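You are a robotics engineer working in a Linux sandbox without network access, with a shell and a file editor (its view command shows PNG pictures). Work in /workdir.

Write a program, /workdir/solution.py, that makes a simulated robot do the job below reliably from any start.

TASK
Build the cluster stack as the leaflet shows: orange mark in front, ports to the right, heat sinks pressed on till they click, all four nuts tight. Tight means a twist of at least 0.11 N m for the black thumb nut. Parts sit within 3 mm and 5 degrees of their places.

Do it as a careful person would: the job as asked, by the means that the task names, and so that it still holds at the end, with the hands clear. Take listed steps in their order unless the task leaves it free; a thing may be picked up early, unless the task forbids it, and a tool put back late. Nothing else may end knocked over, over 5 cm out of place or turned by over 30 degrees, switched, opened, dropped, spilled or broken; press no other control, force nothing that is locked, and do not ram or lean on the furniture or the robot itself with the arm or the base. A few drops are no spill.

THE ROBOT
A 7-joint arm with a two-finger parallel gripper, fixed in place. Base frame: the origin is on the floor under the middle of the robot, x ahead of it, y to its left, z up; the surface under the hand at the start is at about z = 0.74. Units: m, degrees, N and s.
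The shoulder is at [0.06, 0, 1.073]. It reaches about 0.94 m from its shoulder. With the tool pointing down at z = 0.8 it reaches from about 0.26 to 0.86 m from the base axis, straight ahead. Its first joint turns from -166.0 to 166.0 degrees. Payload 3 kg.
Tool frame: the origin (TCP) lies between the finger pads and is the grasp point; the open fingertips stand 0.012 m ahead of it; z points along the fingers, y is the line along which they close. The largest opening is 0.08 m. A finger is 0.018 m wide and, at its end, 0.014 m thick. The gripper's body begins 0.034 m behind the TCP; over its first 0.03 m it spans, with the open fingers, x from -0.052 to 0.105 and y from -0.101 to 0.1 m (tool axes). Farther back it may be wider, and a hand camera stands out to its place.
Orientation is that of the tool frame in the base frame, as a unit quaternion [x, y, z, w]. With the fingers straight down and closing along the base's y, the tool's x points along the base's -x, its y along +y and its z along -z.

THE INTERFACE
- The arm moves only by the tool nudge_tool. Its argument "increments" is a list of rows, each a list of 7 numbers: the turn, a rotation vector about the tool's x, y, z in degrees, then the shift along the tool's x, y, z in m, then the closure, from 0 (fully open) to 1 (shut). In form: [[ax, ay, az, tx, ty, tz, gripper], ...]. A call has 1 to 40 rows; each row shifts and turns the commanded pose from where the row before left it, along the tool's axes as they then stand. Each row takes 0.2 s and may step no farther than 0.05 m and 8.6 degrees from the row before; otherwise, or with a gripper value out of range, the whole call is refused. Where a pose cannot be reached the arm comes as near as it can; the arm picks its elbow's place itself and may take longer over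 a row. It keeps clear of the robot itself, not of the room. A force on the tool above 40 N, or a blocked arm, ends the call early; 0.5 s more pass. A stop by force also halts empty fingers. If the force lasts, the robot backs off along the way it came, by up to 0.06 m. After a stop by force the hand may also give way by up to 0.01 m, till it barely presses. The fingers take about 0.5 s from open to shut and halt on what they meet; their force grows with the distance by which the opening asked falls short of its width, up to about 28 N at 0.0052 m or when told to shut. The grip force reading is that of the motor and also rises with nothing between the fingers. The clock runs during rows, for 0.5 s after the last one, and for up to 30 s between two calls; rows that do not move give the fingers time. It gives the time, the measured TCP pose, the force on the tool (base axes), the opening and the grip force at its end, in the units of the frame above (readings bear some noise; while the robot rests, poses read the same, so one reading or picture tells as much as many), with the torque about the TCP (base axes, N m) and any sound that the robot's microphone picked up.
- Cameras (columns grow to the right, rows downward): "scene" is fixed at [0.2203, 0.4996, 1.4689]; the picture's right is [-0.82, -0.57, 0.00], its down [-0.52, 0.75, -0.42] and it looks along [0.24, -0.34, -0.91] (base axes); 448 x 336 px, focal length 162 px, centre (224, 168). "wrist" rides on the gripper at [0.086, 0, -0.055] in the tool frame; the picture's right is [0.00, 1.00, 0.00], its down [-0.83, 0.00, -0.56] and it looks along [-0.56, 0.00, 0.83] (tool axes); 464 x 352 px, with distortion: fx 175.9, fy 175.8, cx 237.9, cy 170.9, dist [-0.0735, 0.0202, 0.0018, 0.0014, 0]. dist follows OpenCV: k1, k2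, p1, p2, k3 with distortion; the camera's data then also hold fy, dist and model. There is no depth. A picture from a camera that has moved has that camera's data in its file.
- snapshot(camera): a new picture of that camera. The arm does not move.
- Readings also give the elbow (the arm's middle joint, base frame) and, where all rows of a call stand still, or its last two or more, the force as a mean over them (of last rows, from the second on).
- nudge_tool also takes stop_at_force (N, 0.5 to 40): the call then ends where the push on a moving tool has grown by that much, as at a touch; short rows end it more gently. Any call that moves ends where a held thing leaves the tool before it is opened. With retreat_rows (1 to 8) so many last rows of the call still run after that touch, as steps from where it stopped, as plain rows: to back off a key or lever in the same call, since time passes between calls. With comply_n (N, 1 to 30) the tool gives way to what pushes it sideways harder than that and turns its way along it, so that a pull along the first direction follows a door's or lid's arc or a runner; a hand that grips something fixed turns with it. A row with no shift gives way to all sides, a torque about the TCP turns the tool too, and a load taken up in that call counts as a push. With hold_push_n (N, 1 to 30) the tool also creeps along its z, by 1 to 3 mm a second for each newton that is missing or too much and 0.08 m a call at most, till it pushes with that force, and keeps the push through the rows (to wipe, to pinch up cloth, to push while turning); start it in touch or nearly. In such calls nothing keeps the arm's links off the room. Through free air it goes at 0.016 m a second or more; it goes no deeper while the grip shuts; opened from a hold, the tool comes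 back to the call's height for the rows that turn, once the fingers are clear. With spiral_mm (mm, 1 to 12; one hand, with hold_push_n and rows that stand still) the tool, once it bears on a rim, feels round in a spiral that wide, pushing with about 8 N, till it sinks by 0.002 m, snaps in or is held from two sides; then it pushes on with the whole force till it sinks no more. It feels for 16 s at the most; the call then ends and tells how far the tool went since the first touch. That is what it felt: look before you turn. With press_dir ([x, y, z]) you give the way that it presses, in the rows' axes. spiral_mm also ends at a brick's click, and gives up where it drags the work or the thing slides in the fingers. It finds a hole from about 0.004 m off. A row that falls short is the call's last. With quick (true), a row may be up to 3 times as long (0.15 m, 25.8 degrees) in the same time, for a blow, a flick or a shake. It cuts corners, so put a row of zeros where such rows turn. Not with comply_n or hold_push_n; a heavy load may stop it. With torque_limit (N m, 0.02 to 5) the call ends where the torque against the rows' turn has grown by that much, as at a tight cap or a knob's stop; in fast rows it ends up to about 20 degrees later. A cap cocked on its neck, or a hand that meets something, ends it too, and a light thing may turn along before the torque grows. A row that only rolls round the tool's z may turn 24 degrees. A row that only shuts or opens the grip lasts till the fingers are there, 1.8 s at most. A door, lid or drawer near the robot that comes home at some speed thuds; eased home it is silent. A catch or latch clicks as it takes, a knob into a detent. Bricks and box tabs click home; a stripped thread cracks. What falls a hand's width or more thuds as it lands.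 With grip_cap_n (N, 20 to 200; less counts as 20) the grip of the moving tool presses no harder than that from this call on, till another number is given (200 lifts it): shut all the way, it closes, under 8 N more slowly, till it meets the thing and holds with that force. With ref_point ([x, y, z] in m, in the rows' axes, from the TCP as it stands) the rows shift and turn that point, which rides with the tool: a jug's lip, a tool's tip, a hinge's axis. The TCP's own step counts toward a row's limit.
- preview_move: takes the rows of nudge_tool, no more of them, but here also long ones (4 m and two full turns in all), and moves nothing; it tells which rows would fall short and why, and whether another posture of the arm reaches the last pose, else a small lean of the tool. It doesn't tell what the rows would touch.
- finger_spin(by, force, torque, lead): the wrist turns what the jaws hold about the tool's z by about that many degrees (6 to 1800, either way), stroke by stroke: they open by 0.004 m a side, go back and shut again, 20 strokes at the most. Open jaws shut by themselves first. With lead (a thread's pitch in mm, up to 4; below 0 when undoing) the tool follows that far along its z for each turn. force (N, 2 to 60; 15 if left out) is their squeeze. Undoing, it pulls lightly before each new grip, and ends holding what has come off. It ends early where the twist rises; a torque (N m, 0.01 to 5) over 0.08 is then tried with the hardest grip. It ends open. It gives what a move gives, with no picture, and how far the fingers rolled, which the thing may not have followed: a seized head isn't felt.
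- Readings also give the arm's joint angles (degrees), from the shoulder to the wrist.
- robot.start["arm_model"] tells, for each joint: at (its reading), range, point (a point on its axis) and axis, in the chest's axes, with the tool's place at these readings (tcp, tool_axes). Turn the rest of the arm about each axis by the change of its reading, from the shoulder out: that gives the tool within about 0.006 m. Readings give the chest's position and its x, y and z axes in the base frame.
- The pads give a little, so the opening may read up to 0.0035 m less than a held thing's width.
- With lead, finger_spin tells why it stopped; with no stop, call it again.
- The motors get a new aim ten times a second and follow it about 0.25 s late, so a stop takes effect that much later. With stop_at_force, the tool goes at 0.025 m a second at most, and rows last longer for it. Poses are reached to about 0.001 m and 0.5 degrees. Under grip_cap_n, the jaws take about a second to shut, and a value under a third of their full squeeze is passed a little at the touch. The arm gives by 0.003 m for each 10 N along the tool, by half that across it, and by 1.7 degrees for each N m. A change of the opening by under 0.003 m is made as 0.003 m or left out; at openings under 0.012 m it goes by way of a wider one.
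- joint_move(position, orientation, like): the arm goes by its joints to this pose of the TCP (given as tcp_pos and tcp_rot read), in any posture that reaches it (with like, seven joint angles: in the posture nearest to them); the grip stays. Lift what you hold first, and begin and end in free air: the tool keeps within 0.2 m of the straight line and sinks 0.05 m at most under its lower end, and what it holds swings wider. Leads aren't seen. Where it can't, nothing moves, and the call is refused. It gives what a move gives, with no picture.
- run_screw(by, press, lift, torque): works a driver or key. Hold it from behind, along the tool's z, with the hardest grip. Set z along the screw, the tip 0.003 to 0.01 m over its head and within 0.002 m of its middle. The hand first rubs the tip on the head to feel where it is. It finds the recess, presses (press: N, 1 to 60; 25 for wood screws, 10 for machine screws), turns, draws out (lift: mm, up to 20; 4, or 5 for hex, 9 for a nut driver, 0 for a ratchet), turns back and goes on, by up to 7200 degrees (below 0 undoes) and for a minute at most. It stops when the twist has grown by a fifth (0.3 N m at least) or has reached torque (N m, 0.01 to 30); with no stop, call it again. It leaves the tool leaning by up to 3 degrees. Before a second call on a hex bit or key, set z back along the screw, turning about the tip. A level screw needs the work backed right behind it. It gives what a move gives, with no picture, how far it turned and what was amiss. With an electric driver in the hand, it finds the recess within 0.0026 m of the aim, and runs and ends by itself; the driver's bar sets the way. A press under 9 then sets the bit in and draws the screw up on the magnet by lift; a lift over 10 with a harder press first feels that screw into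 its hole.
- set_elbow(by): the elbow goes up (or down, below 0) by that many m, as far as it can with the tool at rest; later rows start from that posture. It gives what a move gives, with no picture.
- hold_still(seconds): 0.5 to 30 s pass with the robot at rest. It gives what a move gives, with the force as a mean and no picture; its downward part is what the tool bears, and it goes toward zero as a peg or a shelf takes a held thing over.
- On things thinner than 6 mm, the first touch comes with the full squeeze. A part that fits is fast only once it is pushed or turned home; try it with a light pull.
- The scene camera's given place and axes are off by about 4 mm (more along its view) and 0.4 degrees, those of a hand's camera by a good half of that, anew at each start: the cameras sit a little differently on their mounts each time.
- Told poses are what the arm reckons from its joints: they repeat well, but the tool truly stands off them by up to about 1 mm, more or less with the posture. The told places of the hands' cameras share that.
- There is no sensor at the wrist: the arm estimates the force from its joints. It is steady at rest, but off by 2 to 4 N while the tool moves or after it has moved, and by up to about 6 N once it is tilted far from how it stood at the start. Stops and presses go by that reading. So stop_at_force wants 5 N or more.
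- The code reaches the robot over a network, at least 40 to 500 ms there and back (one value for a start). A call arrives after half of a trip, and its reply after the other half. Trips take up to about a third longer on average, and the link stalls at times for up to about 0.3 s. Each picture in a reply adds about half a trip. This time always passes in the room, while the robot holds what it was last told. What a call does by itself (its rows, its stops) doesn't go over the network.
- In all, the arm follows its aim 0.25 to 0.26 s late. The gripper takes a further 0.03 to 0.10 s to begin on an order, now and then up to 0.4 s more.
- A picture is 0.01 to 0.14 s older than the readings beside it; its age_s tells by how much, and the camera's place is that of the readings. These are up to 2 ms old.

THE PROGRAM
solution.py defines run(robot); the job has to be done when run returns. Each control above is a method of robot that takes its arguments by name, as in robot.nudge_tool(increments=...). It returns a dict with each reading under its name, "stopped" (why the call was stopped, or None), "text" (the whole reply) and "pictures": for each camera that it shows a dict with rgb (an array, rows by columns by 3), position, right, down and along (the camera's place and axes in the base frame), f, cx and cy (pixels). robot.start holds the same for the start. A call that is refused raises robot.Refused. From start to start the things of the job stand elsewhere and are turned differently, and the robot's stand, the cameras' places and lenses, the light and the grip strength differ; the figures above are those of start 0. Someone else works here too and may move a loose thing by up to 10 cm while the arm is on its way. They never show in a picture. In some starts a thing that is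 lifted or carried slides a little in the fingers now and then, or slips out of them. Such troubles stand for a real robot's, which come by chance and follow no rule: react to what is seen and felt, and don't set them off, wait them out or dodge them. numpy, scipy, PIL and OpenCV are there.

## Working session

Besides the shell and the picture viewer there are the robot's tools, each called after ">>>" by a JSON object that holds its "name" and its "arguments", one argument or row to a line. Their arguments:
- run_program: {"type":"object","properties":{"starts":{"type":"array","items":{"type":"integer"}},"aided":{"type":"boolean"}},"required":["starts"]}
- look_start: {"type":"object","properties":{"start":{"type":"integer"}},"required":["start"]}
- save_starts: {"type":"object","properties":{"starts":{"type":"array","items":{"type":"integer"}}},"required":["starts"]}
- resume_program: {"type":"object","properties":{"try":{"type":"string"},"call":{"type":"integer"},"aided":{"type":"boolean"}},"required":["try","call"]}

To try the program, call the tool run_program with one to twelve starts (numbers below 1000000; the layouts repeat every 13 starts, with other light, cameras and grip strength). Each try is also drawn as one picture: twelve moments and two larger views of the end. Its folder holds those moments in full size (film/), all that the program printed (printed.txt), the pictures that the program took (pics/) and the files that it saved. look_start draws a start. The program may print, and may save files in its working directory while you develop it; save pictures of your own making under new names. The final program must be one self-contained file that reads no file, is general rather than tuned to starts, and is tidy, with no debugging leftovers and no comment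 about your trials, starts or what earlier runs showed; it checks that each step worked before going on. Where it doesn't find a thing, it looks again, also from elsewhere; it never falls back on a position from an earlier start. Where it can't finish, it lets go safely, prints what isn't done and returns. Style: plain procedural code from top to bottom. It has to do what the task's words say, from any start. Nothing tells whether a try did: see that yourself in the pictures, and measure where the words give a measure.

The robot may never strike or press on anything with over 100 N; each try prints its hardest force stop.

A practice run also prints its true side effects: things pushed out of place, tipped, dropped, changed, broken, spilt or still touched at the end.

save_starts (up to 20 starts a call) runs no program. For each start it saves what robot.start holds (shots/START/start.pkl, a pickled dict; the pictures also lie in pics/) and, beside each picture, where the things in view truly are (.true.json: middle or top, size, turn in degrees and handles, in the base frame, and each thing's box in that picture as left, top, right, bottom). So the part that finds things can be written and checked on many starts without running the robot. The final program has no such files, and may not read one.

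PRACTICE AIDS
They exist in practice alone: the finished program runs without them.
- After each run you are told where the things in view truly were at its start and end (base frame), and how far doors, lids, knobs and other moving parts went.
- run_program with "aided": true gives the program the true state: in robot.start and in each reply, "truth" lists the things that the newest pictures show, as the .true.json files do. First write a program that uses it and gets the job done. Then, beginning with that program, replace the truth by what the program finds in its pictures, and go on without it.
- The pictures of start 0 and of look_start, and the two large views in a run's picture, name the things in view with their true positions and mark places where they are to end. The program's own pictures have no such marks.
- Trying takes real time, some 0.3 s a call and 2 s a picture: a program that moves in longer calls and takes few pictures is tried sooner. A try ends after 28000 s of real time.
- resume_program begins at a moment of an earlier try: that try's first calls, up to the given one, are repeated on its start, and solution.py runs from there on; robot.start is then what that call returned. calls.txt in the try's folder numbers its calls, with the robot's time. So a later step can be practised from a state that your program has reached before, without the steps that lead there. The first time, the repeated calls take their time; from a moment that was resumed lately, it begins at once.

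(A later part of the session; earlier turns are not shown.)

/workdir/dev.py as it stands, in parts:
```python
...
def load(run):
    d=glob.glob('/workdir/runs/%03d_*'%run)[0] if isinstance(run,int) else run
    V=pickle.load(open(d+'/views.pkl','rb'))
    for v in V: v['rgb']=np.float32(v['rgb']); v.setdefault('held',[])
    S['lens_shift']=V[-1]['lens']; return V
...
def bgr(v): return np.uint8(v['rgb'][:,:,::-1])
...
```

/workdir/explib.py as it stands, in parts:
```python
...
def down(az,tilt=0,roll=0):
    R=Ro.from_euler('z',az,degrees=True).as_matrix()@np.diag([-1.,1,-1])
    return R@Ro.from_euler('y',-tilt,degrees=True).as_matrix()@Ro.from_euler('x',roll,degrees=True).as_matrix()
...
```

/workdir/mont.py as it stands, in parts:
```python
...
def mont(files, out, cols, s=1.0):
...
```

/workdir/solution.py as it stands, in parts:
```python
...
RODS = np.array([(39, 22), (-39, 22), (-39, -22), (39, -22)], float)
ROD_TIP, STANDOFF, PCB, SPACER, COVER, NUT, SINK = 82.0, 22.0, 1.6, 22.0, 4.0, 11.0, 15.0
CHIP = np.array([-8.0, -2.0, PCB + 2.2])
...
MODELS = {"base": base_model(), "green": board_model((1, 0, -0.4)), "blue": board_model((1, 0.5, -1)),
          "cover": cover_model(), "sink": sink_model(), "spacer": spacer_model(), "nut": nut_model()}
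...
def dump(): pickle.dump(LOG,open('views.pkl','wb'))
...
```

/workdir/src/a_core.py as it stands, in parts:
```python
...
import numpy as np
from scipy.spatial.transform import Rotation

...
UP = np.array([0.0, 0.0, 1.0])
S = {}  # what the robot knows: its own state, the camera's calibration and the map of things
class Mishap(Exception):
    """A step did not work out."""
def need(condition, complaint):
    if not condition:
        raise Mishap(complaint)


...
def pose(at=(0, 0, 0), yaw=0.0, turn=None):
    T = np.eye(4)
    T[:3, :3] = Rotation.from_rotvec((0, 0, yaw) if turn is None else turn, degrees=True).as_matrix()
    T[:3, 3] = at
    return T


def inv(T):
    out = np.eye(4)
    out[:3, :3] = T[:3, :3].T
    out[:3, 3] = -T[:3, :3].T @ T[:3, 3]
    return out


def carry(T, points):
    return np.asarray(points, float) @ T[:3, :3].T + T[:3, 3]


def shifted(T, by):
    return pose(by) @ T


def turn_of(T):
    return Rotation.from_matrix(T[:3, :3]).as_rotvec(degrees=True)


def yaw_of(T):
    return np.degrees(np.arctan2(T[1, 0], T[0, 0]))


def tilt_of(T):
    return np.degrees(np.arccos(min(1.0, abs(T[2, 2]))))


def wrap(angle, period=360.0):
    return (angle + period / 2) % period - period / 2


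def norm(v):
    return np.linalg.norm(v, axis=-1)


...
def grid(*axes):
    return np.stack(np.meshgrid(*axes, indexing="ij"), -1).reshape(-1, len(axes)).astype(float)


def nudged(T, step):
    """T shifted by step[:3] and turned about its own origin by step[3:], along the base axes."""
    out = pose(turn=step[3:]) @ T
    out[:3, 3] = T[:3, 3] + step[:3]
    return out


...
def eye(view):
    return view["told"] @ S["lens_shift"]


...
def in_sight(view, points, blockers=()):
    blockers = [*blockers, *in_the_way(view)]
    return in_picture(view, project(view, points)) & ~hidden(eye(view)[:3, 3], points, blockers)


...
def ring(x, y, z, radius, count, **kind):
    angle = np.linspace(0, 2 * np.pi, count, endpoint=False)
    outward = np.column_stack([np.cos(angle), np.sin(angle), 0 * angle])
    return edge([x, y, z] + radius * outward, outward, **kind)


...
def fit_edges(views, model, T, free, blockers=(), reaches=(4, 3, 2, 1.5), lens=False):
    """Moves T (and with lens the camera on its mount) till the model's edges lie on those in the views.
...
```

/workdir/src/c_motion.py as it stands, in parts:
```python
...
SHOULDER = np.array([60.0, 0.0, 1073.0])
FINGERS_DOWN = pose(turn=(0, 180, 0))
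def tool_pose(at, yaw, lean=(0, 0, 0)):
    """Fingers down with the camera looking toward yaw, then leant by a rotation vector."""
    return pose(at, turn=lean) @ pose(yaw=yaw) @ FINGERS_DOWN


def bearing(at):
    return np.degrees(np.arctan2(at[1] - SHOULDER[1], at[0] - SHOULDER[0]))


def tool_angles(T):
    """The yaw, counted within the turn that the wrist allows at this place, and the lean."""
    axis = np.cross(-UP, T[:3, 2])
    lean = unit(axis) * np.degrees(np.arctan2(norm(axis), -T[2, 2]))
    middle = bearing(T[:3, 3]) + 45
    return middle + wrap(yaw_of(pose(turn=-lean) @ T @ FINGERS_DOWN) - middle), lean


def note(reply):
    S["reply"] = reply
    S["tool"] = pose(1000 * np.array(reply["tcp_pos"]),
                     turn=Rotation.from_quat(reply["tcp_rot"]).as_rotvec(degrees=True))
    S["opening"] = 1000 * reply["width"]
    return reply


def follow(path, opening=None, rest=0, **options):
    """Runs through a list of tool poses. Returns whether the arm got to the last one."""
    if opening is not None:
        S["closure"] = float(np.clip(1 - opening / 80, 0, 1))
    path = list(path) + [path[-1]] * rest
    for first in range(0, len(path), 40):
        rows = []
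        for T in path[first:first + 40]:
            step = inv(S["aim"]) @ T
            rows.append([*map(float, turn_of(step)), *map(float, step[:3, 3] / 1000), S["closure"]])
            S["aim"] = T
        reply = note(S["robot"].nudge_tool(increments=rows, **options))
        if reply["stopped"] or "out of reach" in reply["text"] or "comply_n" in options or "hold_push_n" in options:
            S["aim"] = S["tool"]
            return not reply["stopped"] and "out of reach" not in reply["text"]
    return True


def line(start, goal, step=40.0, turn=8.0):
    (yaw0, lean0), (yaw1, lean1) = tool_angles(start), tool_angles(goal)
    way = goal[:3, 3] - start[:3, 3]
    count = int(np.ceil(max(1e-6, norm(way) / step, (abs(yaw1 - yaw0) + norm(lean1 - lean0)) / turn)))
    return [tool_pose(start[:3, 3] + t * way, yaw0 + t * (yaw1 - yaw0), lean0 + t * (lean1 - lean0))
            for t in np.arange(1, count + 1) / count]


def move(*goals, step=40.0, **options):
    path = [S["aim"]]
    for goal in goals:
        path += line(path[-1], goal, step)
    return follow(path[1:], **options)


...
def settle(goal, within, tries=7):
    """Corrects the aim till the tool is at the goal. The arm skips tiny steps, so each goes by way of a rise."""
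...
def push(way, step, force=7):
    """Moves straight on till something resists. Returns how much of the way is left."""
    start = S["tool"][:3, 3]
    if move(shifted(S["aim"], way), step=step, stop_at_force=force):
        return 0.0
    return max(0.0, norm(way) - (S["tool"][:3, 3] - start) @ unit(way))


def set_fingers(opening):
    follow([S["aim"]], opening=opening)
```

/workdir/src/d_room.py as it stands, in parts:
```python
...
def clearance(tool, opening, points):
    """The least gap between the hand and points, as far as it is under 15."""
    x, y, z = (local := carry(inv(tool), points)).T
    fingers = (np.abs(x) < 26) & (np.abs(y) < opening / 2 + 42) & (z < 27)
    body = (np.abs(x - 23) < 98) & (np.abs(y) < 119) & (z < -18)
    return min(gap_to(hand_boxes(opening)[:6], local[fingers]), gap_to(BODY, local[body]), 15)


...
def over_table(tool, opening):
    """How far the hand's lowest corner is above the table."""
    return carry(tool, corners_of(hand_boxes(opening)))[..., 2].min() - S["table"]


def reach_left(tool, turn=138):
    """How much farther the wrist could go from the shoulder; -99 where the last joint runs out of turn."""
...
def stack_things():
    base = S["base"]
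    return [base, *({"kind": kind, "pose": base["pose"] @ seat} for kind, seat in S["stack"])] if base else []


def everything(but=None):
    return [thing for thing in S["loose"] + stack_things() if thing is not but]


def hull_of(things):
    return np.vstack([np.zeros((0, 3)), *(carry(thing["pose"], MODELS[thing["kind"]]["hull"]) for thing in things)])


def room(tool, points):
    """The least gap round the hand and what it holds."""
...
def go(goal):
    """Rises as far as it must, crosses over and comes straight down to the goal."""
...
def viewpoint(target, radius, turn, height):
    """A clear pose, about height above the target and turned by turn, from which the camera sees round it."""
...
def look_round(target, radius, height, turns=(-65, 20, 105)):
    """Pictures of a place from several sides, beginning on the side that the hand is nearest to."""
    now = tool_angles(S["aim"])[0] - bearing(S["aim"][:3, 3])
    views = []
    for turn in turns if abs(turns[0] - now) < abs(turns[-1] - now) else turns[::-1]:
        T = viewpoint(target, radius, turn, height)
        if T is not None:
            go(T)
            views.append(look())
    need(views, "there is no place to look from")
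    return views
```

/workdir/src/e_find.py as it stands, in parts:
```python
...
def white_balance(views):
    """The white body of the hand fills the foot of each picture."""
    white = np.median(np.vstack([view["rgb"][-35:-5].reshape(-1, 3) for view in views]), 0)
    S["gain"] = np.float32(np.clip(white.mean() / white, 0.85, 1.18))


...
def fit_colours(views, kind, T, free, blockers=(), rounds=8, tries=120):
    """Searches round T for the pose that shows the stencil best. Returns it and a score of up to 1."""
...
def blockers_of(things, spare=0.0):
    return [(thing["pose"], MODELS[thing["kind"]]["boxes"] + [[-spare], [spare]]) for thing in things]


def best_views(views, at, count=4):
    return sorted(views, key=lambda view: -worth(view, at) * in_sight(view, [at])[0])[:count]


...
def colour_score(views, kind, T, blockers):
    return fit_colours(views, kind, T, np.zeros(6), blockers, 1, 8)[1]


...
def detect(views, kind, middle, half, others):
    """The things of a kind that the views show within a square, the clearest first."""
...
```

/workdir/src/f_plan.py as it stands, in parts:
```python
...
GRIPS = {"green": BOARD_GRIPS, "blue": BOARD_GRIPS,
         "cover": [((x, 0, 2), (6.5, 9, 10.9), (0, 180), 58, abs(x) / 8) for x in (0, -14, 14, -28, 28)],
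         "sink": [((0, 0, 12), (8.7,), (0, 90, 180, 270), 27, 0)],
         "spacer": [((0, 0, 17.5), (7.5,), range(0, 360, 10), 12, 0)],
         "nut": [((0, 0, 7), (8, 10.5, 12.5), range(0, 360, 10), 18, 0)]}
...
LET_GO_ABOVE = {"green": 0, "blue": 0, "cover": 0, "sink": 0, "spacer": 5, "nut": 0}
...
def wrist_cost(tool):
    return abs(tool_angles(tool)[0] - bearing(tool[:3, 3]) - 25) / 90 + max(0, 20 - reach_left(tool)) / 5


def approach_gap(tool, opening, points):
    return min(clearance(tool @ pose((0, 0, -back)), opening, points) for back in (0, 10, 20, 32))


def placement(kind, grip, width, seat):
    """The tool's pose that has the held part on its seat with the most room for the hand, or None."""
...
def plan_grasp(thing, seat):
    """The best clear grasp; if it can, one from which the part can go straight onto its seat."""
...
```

View /workdir/v/a.png

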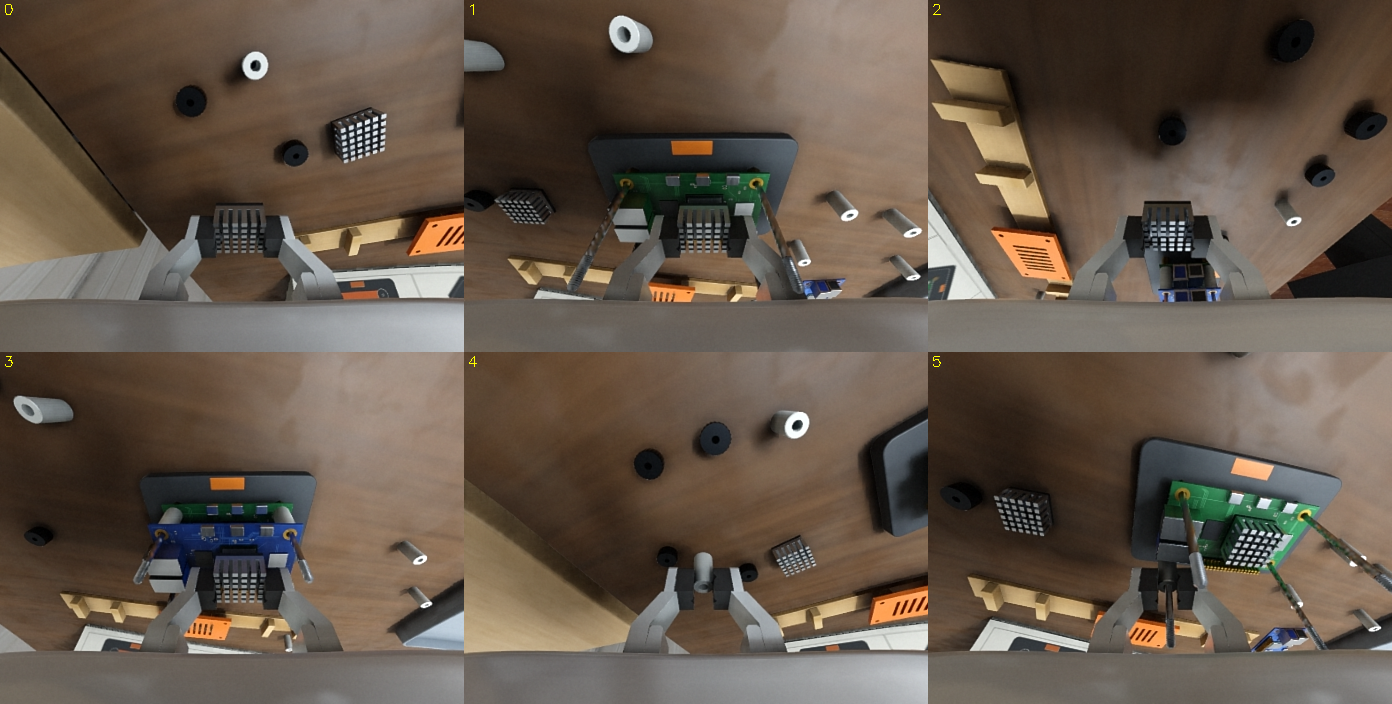

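```bash
cd /workdir; python3 - <<'E'
s=open('src/f_plan.py').read()
s=s.replace('''"sink": [((0, 0, 12), (8.7,)''','''"sink": [((0, 0, 12.3), (8.7,)''')
s+='''

def on_desk(at, margin):
    """Whether a place lies among the things that were seen standing on the desk."""
    return cv2.pointPolygonTest(S["desk"], (float(at[0]), float(at[1])), True) > margin


def plan_set_down(avoid):
    """The tool's pose that lays the held part down as level as it can, on a free spot within easy reach."""
    held, here = S["held"], S["tool"][:3, 3]
    hull = MODELS[held["kind"]]["hull"]
    points, size = np.vstack([hull_of(everything()), avoid]), norm(hull[:, :2]).max()
    spots = grid(np.arange(-300, 900, 15), np.arange(-800, 800, 15), [S["table"]])
    spots = spots[[abs(norm(spot[:2] - SHOULDER[:2]) - 570) < 150 and on_desk(spot, 5) for spot in spots]]
    free = cKDTree(points[:, :2]).query(spots[:, :2])[0] - size
    from_stack = norm(spots - S["base"]["pose"][:3, 3])
    cost = norm(spots - here) / 60 + np.maximum(0, 40 - free) / 3 + np.maximum(0, 200 - from_stack) / 12
    for spot in spots[free > 6][np.argsort(cost[free > 6])][:60]:
        options = []
        for yaw, share in itertools.product(range(0, 360, 20), (1, 0.75, 0.5, 0.25, 0)):
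            tool = pose(spot, yaw) @ inv(held["grip"])
            heading, lean = tool_angles(tool)
            tool = tool_pose(tool[:3, 3], heading, share * lean)
            lowest = carry(tool @ held["grip"], hull)[:, 2].min() - S["table"]
            tool = shifted(tool, -min(lowest, over_table(tool, held["width"] + 9) - 1) * UP)
            part = tool @ held["grip"]
            if reach_left(tool) > 10 and tilt_of(part) < (35 if held["kind"] in FLAT else 14):
                options.append((part[2, 3] + wrist_cost(tool) + max(0, 60 - reach_left(tool)) / 20, tool))
        for _, tool in sorted(options, key=lambda option: option[0])[:8]:
            if approach_gap(tool, held["width"] + 9, points) > 8:
                return tool
    raise Mishap("there is no free spot on the desk")
'''
open('src/f_plan.py','w').write(s)
s=open('src/a_core.py').read()
s=s.replace("from scipy.spatial.transform","from scipy.spatial import cKDTree\nfrom scipy.spatial.transform")
open('src/a_core.py','w').write(s)
s=open('src/c_motion.py').read()
s=s.replace('''    S["opening"] = 1000 * reply["width"]
''','''    S["opening"] = 1000 * reply["width"]
    S["heard"] += str(reply.get("heard", ""))
''')
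s=s.replace('''        if reply["stopped"] or "out of reach" in reply["text"] or "comply_n" in options or "hold_push_n" in options:
            S["aim"] = S["tool"]
            return not reply["stopped"] and "out of reach" not in reply["text"]
    return True
''','''        halted = reply["stopped"] or "out of reach" in reply["text"]
        if halted:
            S["aim"] = S["tool"]
        if S["held"] and S["opening"] < S["held"]["width"] - 5:
            S["lost"], S["held"] = S["tool"][:3, 3], None
            raise Mishap("it slipped out of the fingers")
        if halted:
            return False
    return True
''')
open('src/c_motion.py','w').write(s)
s=open('src/d_room.py').read()
s=s.replace('''            go(T)
            views.append(look())
    need(views''','''            go(T)
            if abs(S["reply"]["joint angles"][2]) > 25:
                note(S["robot"].set_elbow(by=0.3))
            views.append(look())
    need(views''')
open('src/d_room.py','w').write(s)
E
cat > src/g_map.py <<'E'


# ---------------------------------------------------------------- keeping the map true

def at_bearing(angle, radius, z):
    return np.array([SHOULDER[0] + radius * np.cos(np.radians(angle)), radius * np.sin(np.radians(angle)), z])


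def middle_of(thing):
    hull = MODELS[thing["kind"]]["hull"]
    return carry(thing["pose"], [0, 0, hull[:, 2].max() / 2])


def calibrate(base):
    """Pictures of the base from all sides tell where it stands and how the camera sits on the hand."""
    S["base"], S["lens_shift"], views = base, np.eye(4), []
    target, points = base["pose"][:3, 3] + 30 * UP, hull_of(everything())
    for turn, tip in ((-80, 0), (0, 0), (0, -28), (0, 15), (80, -25), (80, 0), (160, 0)):
        yaw = bearing(target) + turn
        T = tool_pose((0, 0, 0), yaw, pose(yaw=yaw)[:3, 1] * -tip)
        poses = (shifted(T, target - carry(T @ S["mount"], [0, 0, distance])) for distance in (175, 190, 220))
        T = next((T for T in poses if reach_left(T) > 5 and room(T, points) > 22), None)
        if T is not None:
            go(T)
            views.append(look())
    T, _ = fit_edges(views, MODELS["base"], base["pose"], [5, 5, 5, 0, 0, 5], (), (10, 8, 6, 4, 3, 2, 2, 1.5), True)
    T[2, 3] -= np.clip(T[2, 3] - S["table"], -2, 2)
    T, support = fit_edges(views, MODELS["base"], T, [5, 5, 0, 0, 0, 5], (), (3, 2, 1.5, 1.5), True)
    if len(views) < 4 or support < 0.75:
        S["base"], S["lens_shift"] = None, np.eye(4)
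        return False
    base["pose"], S["table"] = T, T[2, 3]
    return True


def find_base():
    for angles in ((-35, 0, 35, 70), (55, 20, -15), (-70, -35, 0, 35, 70, 105)):
        views = []
        for angle in angles:
            go(tool_pose(at_bearing(angle, 460, 1040), angle))
            views.append(look())
        white_balance(views)
        S["loose"] = detect(views, "leaflet", (400, 0), 800, [])[:1]
        S["loose"] += detect(views, "tray", (400, 0), 800, S["loose"])[:1]
        for base in detect(views, "base", (300, 0), 750, S["loose"])[:2]:
            if calibrate(base):
                return
    raise Mishap("the base was not found")


def refresh(views, kinds, middle, half):
    """Brings the map up to date for some kinds of things within a square."""
    for kind in kinds:
        old = [thing for thing in S["loose"] if thing["kind"] == kind]
        S["loose"] = [thing for thing in S["loose"] if thing["kind"] != kind]
        left = SOUGHT[kind][0] - sum(thing["kind"] == kind for thing in [*stack_things(), S["held"] or S["base"]])
        others = everything()
        new = detect(views, kind, middle, half, others)[:left + (kind in SMALL)] if left else []
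        for thing in old:
            at = middle_of(thing)
            same = [other for other in new if norm(middle_of(other) - at) < (14 if kind in SMALL else 1e9)]
            for other in same:
                other["failures"] = thing["failures"]
            blockers = blockers_of(others, 1.5)
            in_view = sum(in_sight(view, [at + 12 * UP], blockers)[0] for view in views) >= min(2, len(views))
            gone = np.abs(at[:2] - middle[:2]).max() < half and in_view
            if not same and not (gone and colour_score(views, kind, thing["pose"], blockers) < 0.55):
                new.append(thing)
        S["loose"] += new


def survey(span):
    """Looks over the desk to either side of the base and maps what lies there."""
    middle, views = bearing(S["base"]["pose"][:3, 3]), []
    for radius, way in ((450, 1), (610, -1), (770, 1)):
        for aside in way * np.linspace(-span, span, round(span / 85) + 1):
            T = viewpoint(at_bearing(middle + np.degrees(aside / max(radius, 600)), radius, S["table"]), 30, 0, 190)
            if T is not None:
                go(T)
                views.append(look())
    centre = at_bearing(middle, 640, S["table"])
    track_stack(best_views(views, S["base"]["pose"][:3, 3] + 12 * UP))
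    mapped = [thing["kind"] for thing in S["loose"]]
    refresh(views, [*FLAT, *([] if "rest" in mapped else ["rest"]), *SMALL], centre, span + 150)
    if S["desk"] is None:
        sure = hull_of([thing for thing in everything() if thing["kind"] not in SMALL or thing["score"] > 1.6])
        S["desk"] = cv2.convexHull(np.float32(sure[sure[:, 2] < S["table"] + 30, :2]))


def fit_stack(views):
    base = S["base"]
    blockers = blockers_of([thing for thing in everything(but=base) if thing["kind"] not in ("leaflet", "tray")], 1)
    return fit_edges(views, MODELS["base"], base["pose"], [3, 3, 0.3, 0, 0, 3], blockers, (6, 4, 3, 2, 1.5))


def track_stack(views):
    """Measures the base again. Returns False if it is not where it was; then the map has the best new guess."""
    T, support = fit_stack(views)
    if support > 0.62:
        S["base"]["pose"] = T
        return True
    for guess in detect(views, "base", S["base"]["pose"][:3, 3], 160, [])[:1]:
        S["base"]["pose"] = guess["pose"]
    return False


def sight_stack():
    for height in (95, 170, 95, 240, 95):
        views = look_round(S["base"]["pose"][:3, 3] + 25 * UP, 45, height)
        if track_stack(views) and height < 100:
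            return views
    raise Mishap("the base is not to be seen")


def track_grip(views, free):
    """Measures how the held part lies in the hand; free is along the tool's axes. Returns how far it had moved."""
    held = S["held"]
    kind, grip = held["kind"], FINGERS_DOWN @ held["grip"]
    views = [make_view_in_hand(view) for view in views]
    T, support = fit_edges(views, MODELS[kind], grip, free)
    if support < 0.75:
        starts = [nudged(grip, np.array([x, 0, -z, 0, pitch, 0]))
                  for x, z, pitch in grid((0, -3, 3), (0, 3, 6), (0, -10, 10))]
        if kind in FLAT:
            starts = [*starts[::4], fit_colours(views[-1:], kind, grip, [5, 3, 5, 8, 10, 8], (), 12)[0]]
        loose = [2, 0.5, 2, 0, 6, 0] if kind in SMALL else [3, 3, 3, 6, 6, 6]
        other, better = max((fit_edges(views, MODELS[kind], start, loose) for start in starts), key=lambda fit: fit[1])
        if better > max(support + 0.15, 0.7):
            T, support = other, better
    held["support"] = support
    if support < 0.5:
        return 0.0
    hull = MODELS[kind]["hull"]
    held["grip"] = inv(FINGERS_DOWN) @ T
    return norm(carry(T, hull) - carry(grip, hull)).max()


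def make_view_in_hand(view):
    """The same picture as if the hand hung at the origin."""
    view = dict(view, told=FINGERS_DOWN @ inv(view["tool"]) @ view["told"], tool=FINGERS_DOWN, held=[])
    view.pop("colours", None)
    return view


def locate(thing):
    """Looks closely at a part and at what lies round it. Returns the part as it is now."""
    kind, at = thing["kind"], middle_of(thing)
    views = look_round(at, *((40, 90) if kind in FLAT else (14, 70)))
    if norm(at - S["base"]["pose"][:3, 3]) < 200:
        T, support = fit_stack(views)
        if support > 0.7:
            S["base"]["pose"] = T
    refresh(views, [kind] * (kind in FLAT) + list(SMALL), at, 110)
    near = [other for other in S["loose"] if other["kind"] == kind and norm(middle_of(other) - at) < 30]
    need(near, "it is not where it was")
    thing = min(near, key=lambda other: norm(middle_of(other) - at))
    free = [2, 2, 2, 3, 3, 3] if kind in FLAT else [2, 2, 0.7, 0, 0, 3 * (kind == "sink")]
    T, support = fit_edges(views, MODELS[kind], thing["pose"], free, blockers_of(everything(but=thing)), (3, 2, 1.5))
    thing["failures"] += 1
    if support < 0.68 and thing["failures"] > 1:
        S["loose"] = [other for other in S["loose"] if other is not thing]
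    need(support >= 0.68, "it does not show clearly")
    thing["pose"] = T
    return thing
E
cat > src/h_job.py <<'E'


# ---------------------------------------------------------------- picking up and laying down

SLIDES = {"green": [1, 1, 1, 2, 3, 2], "blue": [1, 1, 1, 2, 3, 2], "cover": [1, 1, 1, 2, 3, 2],
          "sink": [0.7, 0.5, 1.5, 0, 2, 1], "spacer": [0.4, 0.5, 2, 0, 1, 0], "nut": [0.4, 0.5, 2, 0, 1, 0]}


def hover(tool, opening, within):
    """Stands ready 30 mm short of a pose. Returns the picture from there."""
    ready = tool @ pose((0, 0, -30))
    set_fingers(opening)
    go(ready)
    return settle(ready, within, 4)


def close_in(tool):
    left = push(tool[:3, 2] * ((tool[:3, 3] - S["tool"][:3, 3]) @ tool[:3, 2]), 2.5)
    if left > 2.5:
        left = push(left * tool[:3, 2], 1.5, 9)
    need(left <= 2.5, "something is in the way of the fingers")


def withdraw(distance=30):
    move(S["aim"] @ pose((0, 0, -distance)), step=6)


def let_go():
    held, S["held"] = S["held"], None
    set_fingers(min(80, held["width"] + 6.5))
    thing = {"kind": held["kind"], "pose": S["tool"] @ held["grip"], "failures": 0, "score": 2}
    withdraw()
    return thing


def take(thing, grasp):
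    kind, tool = thing["kind"], grasp["tool"]
    view = hover(tool, grasp["opening"], 0.6)
    blockers = blockers_of(everything(but=thing))
    T, support = fit_edges([view], MODELS[kind], thing["pose"], [2, 2, 0, 0, 0, 2 * (kind in FLAT)], blockers)
    shows = in_sight(view, [middle_of(thing) + 12 * UP], blockers)[0]
    need(not shows or (support > 0.45 and norm(T[:3, 3] - thing["pose"][:3, 3]) < 2.5), "it has been moved")
    close_in(tool)
    look()
    off = (inv(S["tool"]) @ tool)[:3, 3]
    set_fingers(0)
    need(abs(S["opening"] + 1 - grasp["width"]) < 3, "the fingers did not close on it")
    S["loose"] = [other for other in S["loose"] if other is not thing]
    S["held"] = {"kind": kind, "grip": shifted(grasp["grip"], off * (1, 0, 1)), "width": grasp["width"]}
    need(move(shifted(S["aim"], 30 * UP), step=5), "it does not come up")
    track_grip([look()], SLIDES[kind])


def put_aside(avoid=np.zeros((0, 3))):
    tool = plan_set_down(avoid)
    go(shifted(tool, 25 * UP))
    track_grip([look()], SLIDES[S["held"]["kind"]])
    push((tool[2, 3] - S["tool"][2, 3] - 1) * UP, 2)
    thing = let_go()
    thing["pose"] = pose([*thing["pose"][:2, 3], S["table"]], yaw_of(thing["pose"]))
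    S["loose"].append(thing)


def fetch(kind, seat):
    """Picks up a part of this kind. One that can't go onto its seat from that grasp is laid down nearer first."""
    for _ in range(4):
        things = [thing for thing in S["loose"] if thing["kind"] == kind]
        for span in (330, 520):
            if not things:
                survey(span)
                things = [thing for thing in S["loose"] if thing["kind"] == kind]
        need(things, "none is to be seen")
        thing = locate(min(things, key=lambda thing: 300 * thing["failures"] - 400 * min(thing["score"], 1.6)
                           + norm(middle_of(thing) - S["base"]["pose"][:3, 3]) + norm(middle_of(thing) - SHOULDER)))
        grasp = plan_grasp(thing, seat)
        need(grasp, "the hand can't get at it")
        take(thing, grasp)
        if grasp["direct"]:
            return
        put_aside(hull_of([thing]))
    raise Mishap("no grasp leads to its seat")


def make_room(steps):
    """Parts that the growing stack would shut in are laid aside while the hand still gets at them."""
    built = S["stack"]
    for thing in list(S["loose"]):
        if thing["kind"] in GRIPS and norm(middle_of(thing) - S["base"]["pose"][:3, 3]) < 170:
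            S["stack"] = steps[:max(k for k, (kind, _) in enumerate(steps) if kind == thing["kind"])]
            grasp = plan_grasp(thing, None)
            S["stack"] = built
            if (grasp is None or grasp["gap"] < 3.5) and plan_grasp(thing, None):
                thing = locate(thing)
                grasp = plan_grasp(thing, None)
                need(grasp, "the hand can't get at it")
                take(thing, grasp)
                put_aside(hull_of([thing]))
                return make_room(steps)


# ---------------------------------------------------------------- mounting the parts

def lower_onto(seat):
    """Takes the held part down its rods to the seat; a nut or a heat sink as far as it goes by itself."""
    held = S["held"]
    kind = held["kind"]
    entry = 12 if kind == "sink" else ROD_TIP + 4 - seat[2, 3] - LET_GO_ABOVE[kind]
    short = {"nut": 5.5, "sink": 4}.get(kind, 2)
    asides = [(0, 0, 0), (0, 0, 0), *ring(0, 0, 0, 1.2, 5)[[0, 2, 4, 1, 3], :3]]
    misses, measured = 0, False
    for _ in range(14):
        if not measured:
            track_grip(sight_stack(), SLIDES[kind])
        final = placement(kind, held["grip"], held["width"], seat)
        need(final is not None, "it lies badly in the hand")
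        above = shifted(final, entry * UP + asides[misses])
        if norm(above[:3, 3] - S["tool"][:3, 3]) > 8 or norm(turn_of(inv(above) @ S["tool"])) > 3:
            go(shifted(above, 10 * UP))
        need(move(above, step=5), "the arm was stopped")
        view = settle(above, 0.3)
        T, support = fit_stack([view])
        measured = support > 0.45 and norm(T[:2, 3] - S["base"]["pose"][:2, 3]) < 1.5
        if not measured or track_grip([view], SLIDES[kind]) > 1.2:
            continue
        left = push((final[2, 3] - S["tool"][2, 3]) * UP, 1.5)
        for force in (9, 12):
            if short < left < entry - 8:
                left = push(-left * UP, 1, force)
        if left <= short:
            return
        need(left > entry - 8 or kind != "spacer" or left > 30, "its seat is taken")
        if kind in ("spacer", "nut") and left > entry - 8:
            feel_grip()
        move(shifted(S["aim"], (above[2, 3] + 6 - S["tool"][2, 3]) * UP), step=4)
        misses += 1
        measured = misses not in (1, 4)
        need(misses < len(asides), "it does not go on")
    raise Mishap("it does not stay still")


def feel_grip():
    """A part that stands on a rod's tip tells how deep it hangs in the fingers."""
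    held, view = S["held"], look()
    error = S["base"]["pose"][2, 3] + ROD_TIP - 0.7 - (S["tool"] @ held["grip"])[2, 3]
    if 0.8 < abs(error) < 6:
        held["grip"] = inv(S["tool"]) @ shifted(S["tool"] @ held["grip"], error * UP)
        track_grip([view], [3, 0.5, 0.2, 0, 2, 0])


def press(most):
    """Presses harder step by step till it clicks, and eases off again."""
    start = S["aim"]
    for _ in range(24):
        if "snap" in S["heard"] or S["reply"]["ft_force"][2] > most:
            break
        if not follow([shifted(S["aim"], -1.3 * UP)], rest=2):
            break
    move(shifted(start, -1.5 * UP), step=3)
    return "snap" in S["heard"]


def press_on_top(at, most):
    """Presses a place on the stack with the shut fingertips."""
    points = hull_of(everything())
    tools = [tool_pose(at + 12 * UP, yaw_of(S["base"]["pose"]) + yaw) for yaw in range(0, 360, 30)]
    tool = max(tools, key=lambda T: min(clearance(shifted(T, 3 * UP), 0, points), 3) - wrist_cost(T))
    hover(tool, 0, 0.6)
    push(-34 * UP, 1.5)
    clicked = press(most)
    withdraw()
    return clicked


def measure_seated(kind, seat):
    """Where the part last put on is, as seen from its seat; None if it does not show there."""
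    S["stack"] = S["stack"] + [(kind, seat)]
    try:
        views = sight_stack()
    finally:
        S["stack"] = S["stack"][:-1]
    place, blockers = S["base"]["pose"] @ seat, blockers_of(everything())
    free = [2, 2, 3, *([3, 3, 3] if kind in FLAT else [0, 0, 4 * (kind == "sink")])]
    fits = [fit_edges(views, MODELS[kind], shifted(place, rise * UP), free, blockers) for rise in (0, 4, 9)]
    T, support = max(fits, key=lambda fit: fit[1])
    S["support"] = support
    return inv(place) @ T if support > 0.5 else None


def mount_sink(seat):
    S["heard"] = ""
    lower_onto(seat)
    clicked = press(26)
    thing = let_go()
    off = measure_seated("sink", seat)
    if off is not None:
        thing["pose"] = S["base"]["pose"] @ seat @ off
    if not clicked:
        S["loose"].append(thing)
        if off is not None and norm(off[:2, 3]) < 1.5 and press_on_top(carry(thing["pose"], SINK * UP), 33):
            S["loose"].pop()
            return
    need(clicked, "it did not click")


def mount_on_rods(kind, seat):
    lower_onto(seat)
    let_go()
    off = measure_seated(kind, seat)
    if kind in FLAT and off is not None and (off[2, 3] > 1.5 or tilt_of(off) > 2):
        press_on_top(carry(S["base"]["pose"] @ seat @ off, CHIP if kind != "cover" else COVER * UP), 10)
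        off = measure_seated(kind, seat)
    need(off is not None and norm(off[:3, 3]) < 2.5, "it is not on its seat")


def spin():
    """Runs the nut between the fingers down. Returns whether it came up tight."""
    for _ in range(3):
        reply = note(S["robot"].finger_spin(by=1800, lead=0.7, torque=0.15, force=15))
        S["aim"], S["closure"] = S["tool"], 1 - S["opening"] / 80
        if reply["stopped"]:
            break
    withdraw()
    turn = -45 - S["reply"]["joint angles"][6]
    follow([S["aim"] @ pose(yaw=turn * share) for share in np.linspace(0, 1, int(abs(turn) / 15) + 2)])
    return "twist" in str(reply["stopped"])


def mount_nut(seat):
    lower_onto(seat)
    S["held"] = None
    spin()
    need(measure_seated("nut", seat) is not None, "it is not on its rod")


def tighten(seat):
    """Turns a nut with the hardest grip till the twist shows that it is tight."""
    for _ in range(4):
        off = measure_seated("nut", seat)
        need(off is not None, "a nut is missing")
        at = carry(S["base"]["pose"] @ seat, (off[2, 3] + 15) * UP)
        tool = tool_pose(at, bearing(at) + 50)
        hover(tool, 27, 0.35)
        close_in(tool)
        set_fingers(0)
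        need(abs(S["opening"] - 17) < 3, "the fingers did not close on the nut")
        tight = not follow([S["aim"] @ pose(yaw=1.5 * k) for k in range(1, 41)], torque_limit=0.16)
        if tight and off[2, 3] < 1:
            set_fingers(27)
            withdraw()
            return
        spin()
    raise Mishap("a nut does not come up tight")


def turn_to_front():
    """Takes the stack by its cover and turns it on the desk till the orange mark faces the robot."""
    for _ in range(5):
        sight_stack()
        B, points = S["base"]["pose"], hull_of(S["loose"])
        low = cKDTree(points[points[:, 2] < B[2, 3] + ROD_TIP, :2])
        places = sorted(grid(range(-70, 71, 5), range(-70, 71, 5), [0]), key=norm)
        slide = next((way for way in places if low.query((B[:3, 3] + way)[:2])[0] > 85), None)
        need(slide is not None, "there is no room to turn the stack")
        turn = wrap(bearing(B[:3, 3] + slide) - 90 - yaw_of(B))
        if abs(turn) < 3:
            return
        tools = [B @ pose((0, 0, STANDOFF + 2 * (PCB + SPACER) + 8), yaw) @ FINGERS_DOWN for yaw in (0, 180)]
        tool = min((T for T in tools if reach_left(T) > 3),
                   key=lambda T: abs(tool_angles(T)[0] - bearing(T[:3, 3]) + turn - 45))
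        heading = tool_angles(tool)[0] - bearing(tool[:3, 3])
        turn = np.clip(heading + turn, -90, 180) - heading
        hover(tool, 68, 0.6)
        close_in(tool)
        set_fingers(0)
        need(abs(S["opening"] - 57.3) < 3, "the fingers did not close on the cover")
        grip, slid = inv(S["tool"]) @ B, shifted(S["aim"], slide)
        follow(line(S["aim"], slid, 4) + line(slid, nudged(slid, np.array([0, 0, 0, 0, 0, turn])), 4, 4))
        set_fingers(68)
        S["base"]["pose"] = pose([*(S["tool"] @ grip)[:2, 3], B[2, 3]], yaw_of(S["tool"] @ grip))
        withdraw()
    raise Mishap("the stack does not turn")


def install(kind, seat):
    if not S["held"]:
        fetch(kind, seat)
    if kind == "sink":
        mount_sink(seat)
    elif kind == "nut":
        mount_nut(seat)
    else:
        mount_on_rods(kind, seat)
    S["stack"] = S["stack"] + [(kind, seat)]


def recover():
    """After a mishap: gets the hand empty and clear, and looks where a lost part has gone."""
    if not S["held"] and S["closure"] == 1:
        set_fingers(min(80, max(S["opening"], 12) + 7))
    withdraw()
    if S["held"]:
        move(shifted(S["aim"], 30 * UP), step=6)
        put_aside()
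    if S["lost"] is not None:
        at, S["lost"] = np.array([*S["lost"][:2], S["table"]]), None
        refresh(look_round(at, 50, 150), FLAT + SMALL, at, 160)


def keep_trying(name, tries, step, *arguments):
    """Does a step, and after a mishap does it again. Returns whether it worked."""
    for attempt in range(tries + 1):
        try:
            if attempt:
                recover()
            if attempt < tries:
                step(*arguments)
                return True
        except (Mishap, S["robot"].Refused) as mishap:
            print(f"{name}: {mishap}")
    return False


def leaflet_steps():
    steps, z = [], STANDOFF
    for board in ("green", "blue"):
        steps += [(board, pose((0, 0, z))), ("sink", pose((*CHIP[:2], z + 2)))]
        steps += [("spacer", pose((x, y, z + PCB))) for x, y in RODS]
        z += PCB + SPACER
    return steps + [("cover", pose((0, 0, z)))] + [("nut", pose((x, y, z + COVER))) for x, y in RODS[[0, 2, 1, 3]]]


def build():
    """Returns what is left undone."""
    steps = leaflet_steps()
    if not (keep_trying("base", 2, find_base) and keep_trying("survey", 3, survey, 330)):
        return ["the whole stack"]
    for number, (kind, seat) in enumerate(steps):
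        if number < 3:
            keep_trying("making room", 3, make_room, steps)
        if not keep_trying(kind, 10, install, kind, seat):
            return [kind for kind, _ in steps[number:]]
    undone = [] if keep_trying("turning", 3, turn_to_front) else ["orange mark in front"]
    return undone + ["tight nut" for _, seat in steps[-4:] if not keep_trying("tightening", 3, tighten, seat)]


def run(robot):
    S.update(robot=robot, closure=0.0, heard="", mounts=[], lens_shift=np.eye(4), table=740.0, desk=None,
             base=None, stack=[], loose=[], held=None, lost=None)
    note(robot.start)
    S["aim"] = S["tool"]
    look()
    undone = build()
    if S["held"]:
        keep_trying("letting go", 2, put_aside)
    move(shifted(S["aim"], max(0, S["table"] + 220 - S["aim"][2, 3]) * UP))
    print("Not done: " + ", ".join(undone) if undone else "The stack is built and its nuts are tight.")
E
cat > devrun.py <<'E'


# ---- dev logging (not part of the final program)
import pickle,time,traceback
np.set_printoptions(precision=1,suppress=True,linewidth=200)
LOG=[]; DEV={'tag':[],'calls':0,'t0':time.time(),'log':open('log.txt','w')}
def dlog(*a): print('%4d %4.0f'%(DEV['calls'],S['reply']['t']),'  '*len(DEV['tag']),*a,file=DEV['log'],flush=True)
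class Spy:
    def __init__(s,r): s.r=r; s.start=r.start; s.Refused=r.Refused
    def __getattr__(s,k):
        f=getattr(s.r,k)
        def g(**kw):
            DEV['calls']+=1; r=f(**kw)
            if k=='snapshot': DEV['truth']=r.get('truth')
            elif r.get('stopped') or 'heard' in r or 'out of reach' in r['text'] or k!='nudge_tool':
                dlog('!',k,str(r.get('stopped'))[:70],r.get('heard',''),'REACH' if 'out of reach' in r['text'] else '','F',r['ft_force'],'w',r['width'],'at',np.array(r['tcp_pos'])*1000,r.get('fingers rolled',''),'q7',r['joint angles'][6])
            return r
        return g
_look=look
def look():
    v=_look()
    LOG.append(dict({k:x for k,x in v.items() if k!='colours'},rgb=cv2.imencode('.jpg',np.uint8(v['rgb']),[cv2.IMWRITE_JPEG_QUALITY,98,cv2.IMWRITE_JPEG_SAMPLING_FACTOR,cv2.IMWRITE_JPEG_SAMPLING_FACTOR_444])[1],tag='/'.join(DEV['tag']),call=DEV['calls'],lens=S['lens_shift'],truth=DEV.get('truth'),state=state()))
    v['n']=len(LOG)-1
    return v
def state(): return pickle.dumps({k:S.get(k) for k in('lens_shift','mount','table','desk','base','stack','loose','held','lost','gain','closure','aim')})
def sT(T): return 'None' if T is None else '%s y%.1f t%.1f'%(T[:3,3],yaw_of(T),tilt_of(T))
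def show(x):
    if isinstance(x,np.ndarray) and x.shape==(4,4): return sT(x)
    if isinstance(x,dict) and 'pose' in x: return '%s %s s%.2f'%(x['kind'],sT(x['pose']),x.get('score',0))
    if isinstance(x,dict) and 'grip' in x: return 'grasp w%d p%d tilt%.0f gap%.1f reach%.0f %s'%(x['width'],x['pitch'],tilt_of(x['tool']),x['gap'],reach_left(x['tool']),'direct' if x['direct'] else 'ASIDE')
    if isinstance(x,tuple): return ' '.join(map(show,x))
    if isinstance(x,(float,np.floating)): return '%.2f'%x
    if isinstance(x,list): return '[%d]'%len(x)
    return str(x)
def spy(name,before=None,after=None):
    f=globals()[name]
    def g(*a,**k):
        if before: dlog(name,'v%d'%len(LOG),before(*a))
        DEV['tag'].append(name)
        try: r=f(*a,**k)
        except Mishap as e:
            if not getattr(e,'said',0): dlog('MISHAP',e,'v%d'%len(LOG)); e.said=1
            raise
        finally: DEV['tag'].pop()
        if after: dlog(name,'->',after(r,*a))
        return r
    globals()[name]=g
R=lambda r,*a:show(r)
def mapline(*a): return ' '.join('%s(%.0f,%.0f|%.1f)'%(t['kind'][:3],*t['pose'][:2,3],t['score']) for t in S['loose'])
spy('calibrate',None,lambda r,b:'%s %s lens %s %s'%(r,show(b),S['lens_shift'][:3,3],turn_of(S['lens_shift'])))
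spy('survey',show,mapline); spy('locate',None,R); spy('plan_grasp',None,R); spy('take'); spy('put_aside',lambda *a:'')
spy('install',lambda k,s:'%s %s real %.0f'%(k,s[:3,3],time.time()-DEV['t0'])); spy('fit_stack',None,lambda r,v:'v%d n%d %s %.2f'%(v[-1]['n'],len(v),sT(inv(S['base']['pose'])@r[0]),r[1]))
spy('track_grip',None,lambda r,v,f:'v%d moved %.2f sup %.2f %s pitch %.1f'%(v[-1]['n'],r,S['held']['support'],S['held']['grip'][:3,3],np.degrees(np.arcsin(S['held']['grip'][0,2]))))
spy('lower_onto'); spy('measure_seated',None,lambda r,*a:'%s %.2f'%(sT(r),S['support'])); spy('press',None,lambda r,m:'%s'%r); spy('press_on_top',lambda *a:''); spy('spin',None,R); spy('tighten',show); spy('turn_to_front',lambda:'')
spy('recover',lambda:'',mapline); spy('feel_grip',lambda:''); spy('make_room')
_run=run
def run(robot):
    try: _run(Spy(robot))
    except Exception: DEV['log'].write(traceback.format_exc()); print(traceback.format_exc()[-600:])
    finally:
        pickle.dump(LOG,open('views.pkl','wb')); dlog('end real %.0f cpu %.0f'%(time.time()-DEV['t0'],time.process_time()))
E
cat > build.sh <<'E'
cd /workdir; cat src/*.py devrun.py > solution.py; python3 -m py_compile solution.py
E
python3 - <<'E'
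s=open('/workdir/dev.py').read()
s=s.replace("v['rgb']=np.float32(v['rgb']); v.setdefault","v['rgb']=np.float32(v['rgb'] if v['rgb'].ndim==3 else cv2.imdecode(v['rgb'],1)); v.setdefault")
s+='''
class Run:
    def __init__(s,n,start=None):
        s.d=sorted(glob.glob('/workdir/runs/%03d_start%s'%(n,'*' if start is None else start)))[0]; s.V=pickle.load(open(s.d+'/views.pkl','rb'))
    def __getitem__(s,i):
        if isinstance(i,slice): return [s[k] for k in range(*i.indices(len(s.V)))]
        v=dict(s.V[i]); v['rgb']=np.float32(cv2.imdecode(v['rgb'],1)); v['n']=i; return v
    def state(s,i): S.update(pickle.loads(s.V[i]['state']))
    def show(s,idx,cols=4,scale=1,out='v/a.png'): mont.mont([bgr(s[i]) for i in idx],out,cols,scale)
'''
open('/workdir/dev.py','w').write(s)
E
sh build.sh; python3 -m pyflakes solution.py 2>/dev/null | head; df -h /workdir | tail -1; du -sh runs
```

```text
/dev/vda        252G  2.5G   79G   4% /
1.2G	runs
```

>>> {"name": "run_program", "arguments": {
  "starts": [8]
}}

```text
start 8: the program ran to its end; ended at 97 s after 56 calls; force stops 0; side effects: none; picture: runs/023_start8/film.png
truly, at the start (base frame, m): cluster base middle [0.493, 0.3, 0.781], turned -33.0 degrees; green node board middle [0.768, 0.222, 0.749], turned -125.0 degrees; white spacer middle [0.622, 0.152, 0.751], turned 108.0 degrees; white spacer middle [0.462, 0.208, 0.751], turned 154.0 degrees; white spacer middle [0.448, 0.421, 0.751], turned 164.0 degrees; white spacer middle [0.402, 0.371, 0.751], turned 146.0 degrees; blue node board middle [0.461, 0.573, 0.749], turned -121.0 degrees; white spacer middle [0.355, 0.524, 0.751], turned -116.0 degrees; white spacer middle [0.549, 0.548, 0.751], turned 104.0 degrees; white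 spacer middle [0.533, 0.168, 0.751], turned -174.0 degrees; white spacer middle [0.36, 0.425, 0.751], turned 50.0 degrees; vented cover middle [0.626, 0.407, 0.758], turned -45.0 degrees; clip-on heat sink middle [0.619, 0.236, 0.747], turned -36.0 degrees; clip-on heat sink middle [0.695, 0.189, 0.747], turned -59.0 degrees; black thumb nut middle [0.555, 0.135, 0.745], turned -105.0 degrees; black thumb nut middle [0.653, 0.209, 0.745], turned 86.0 degrees
truly, at the end (base frame, m): cluster base middle [0.493, 0.3, 0.781], turned -33.0 degrees; green node board middle [0.768, 0.222, 0.749], turned -125.0 degrees; blue node board middle [0.461, 0.573, 0.749], turned -121.0 degrees; white spacer middle [0.355, 0.524, 0.751], turned -116.0 degrees; white spacer middle [0.36, 0.425, 0.751], turned 50.0 degrees; vented cover middle [0.626, 0.407, 0.758], turned -45.0 degrees; clip-on heat sink middle [0.619, 0.236, 0.747], turned -36.0 degrees; clip-on heat sink middle [0.695, 0.189, 0.747], turned -59.0 degrees
truly, parts that move: kitchen scale tare button slides from 0 (shut) to 2 (open) mm: -0 at the start, -0 to -0 on the way, -0 at the end
base: the base was not found
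base: the base was not found
Not done: the whole stack
```

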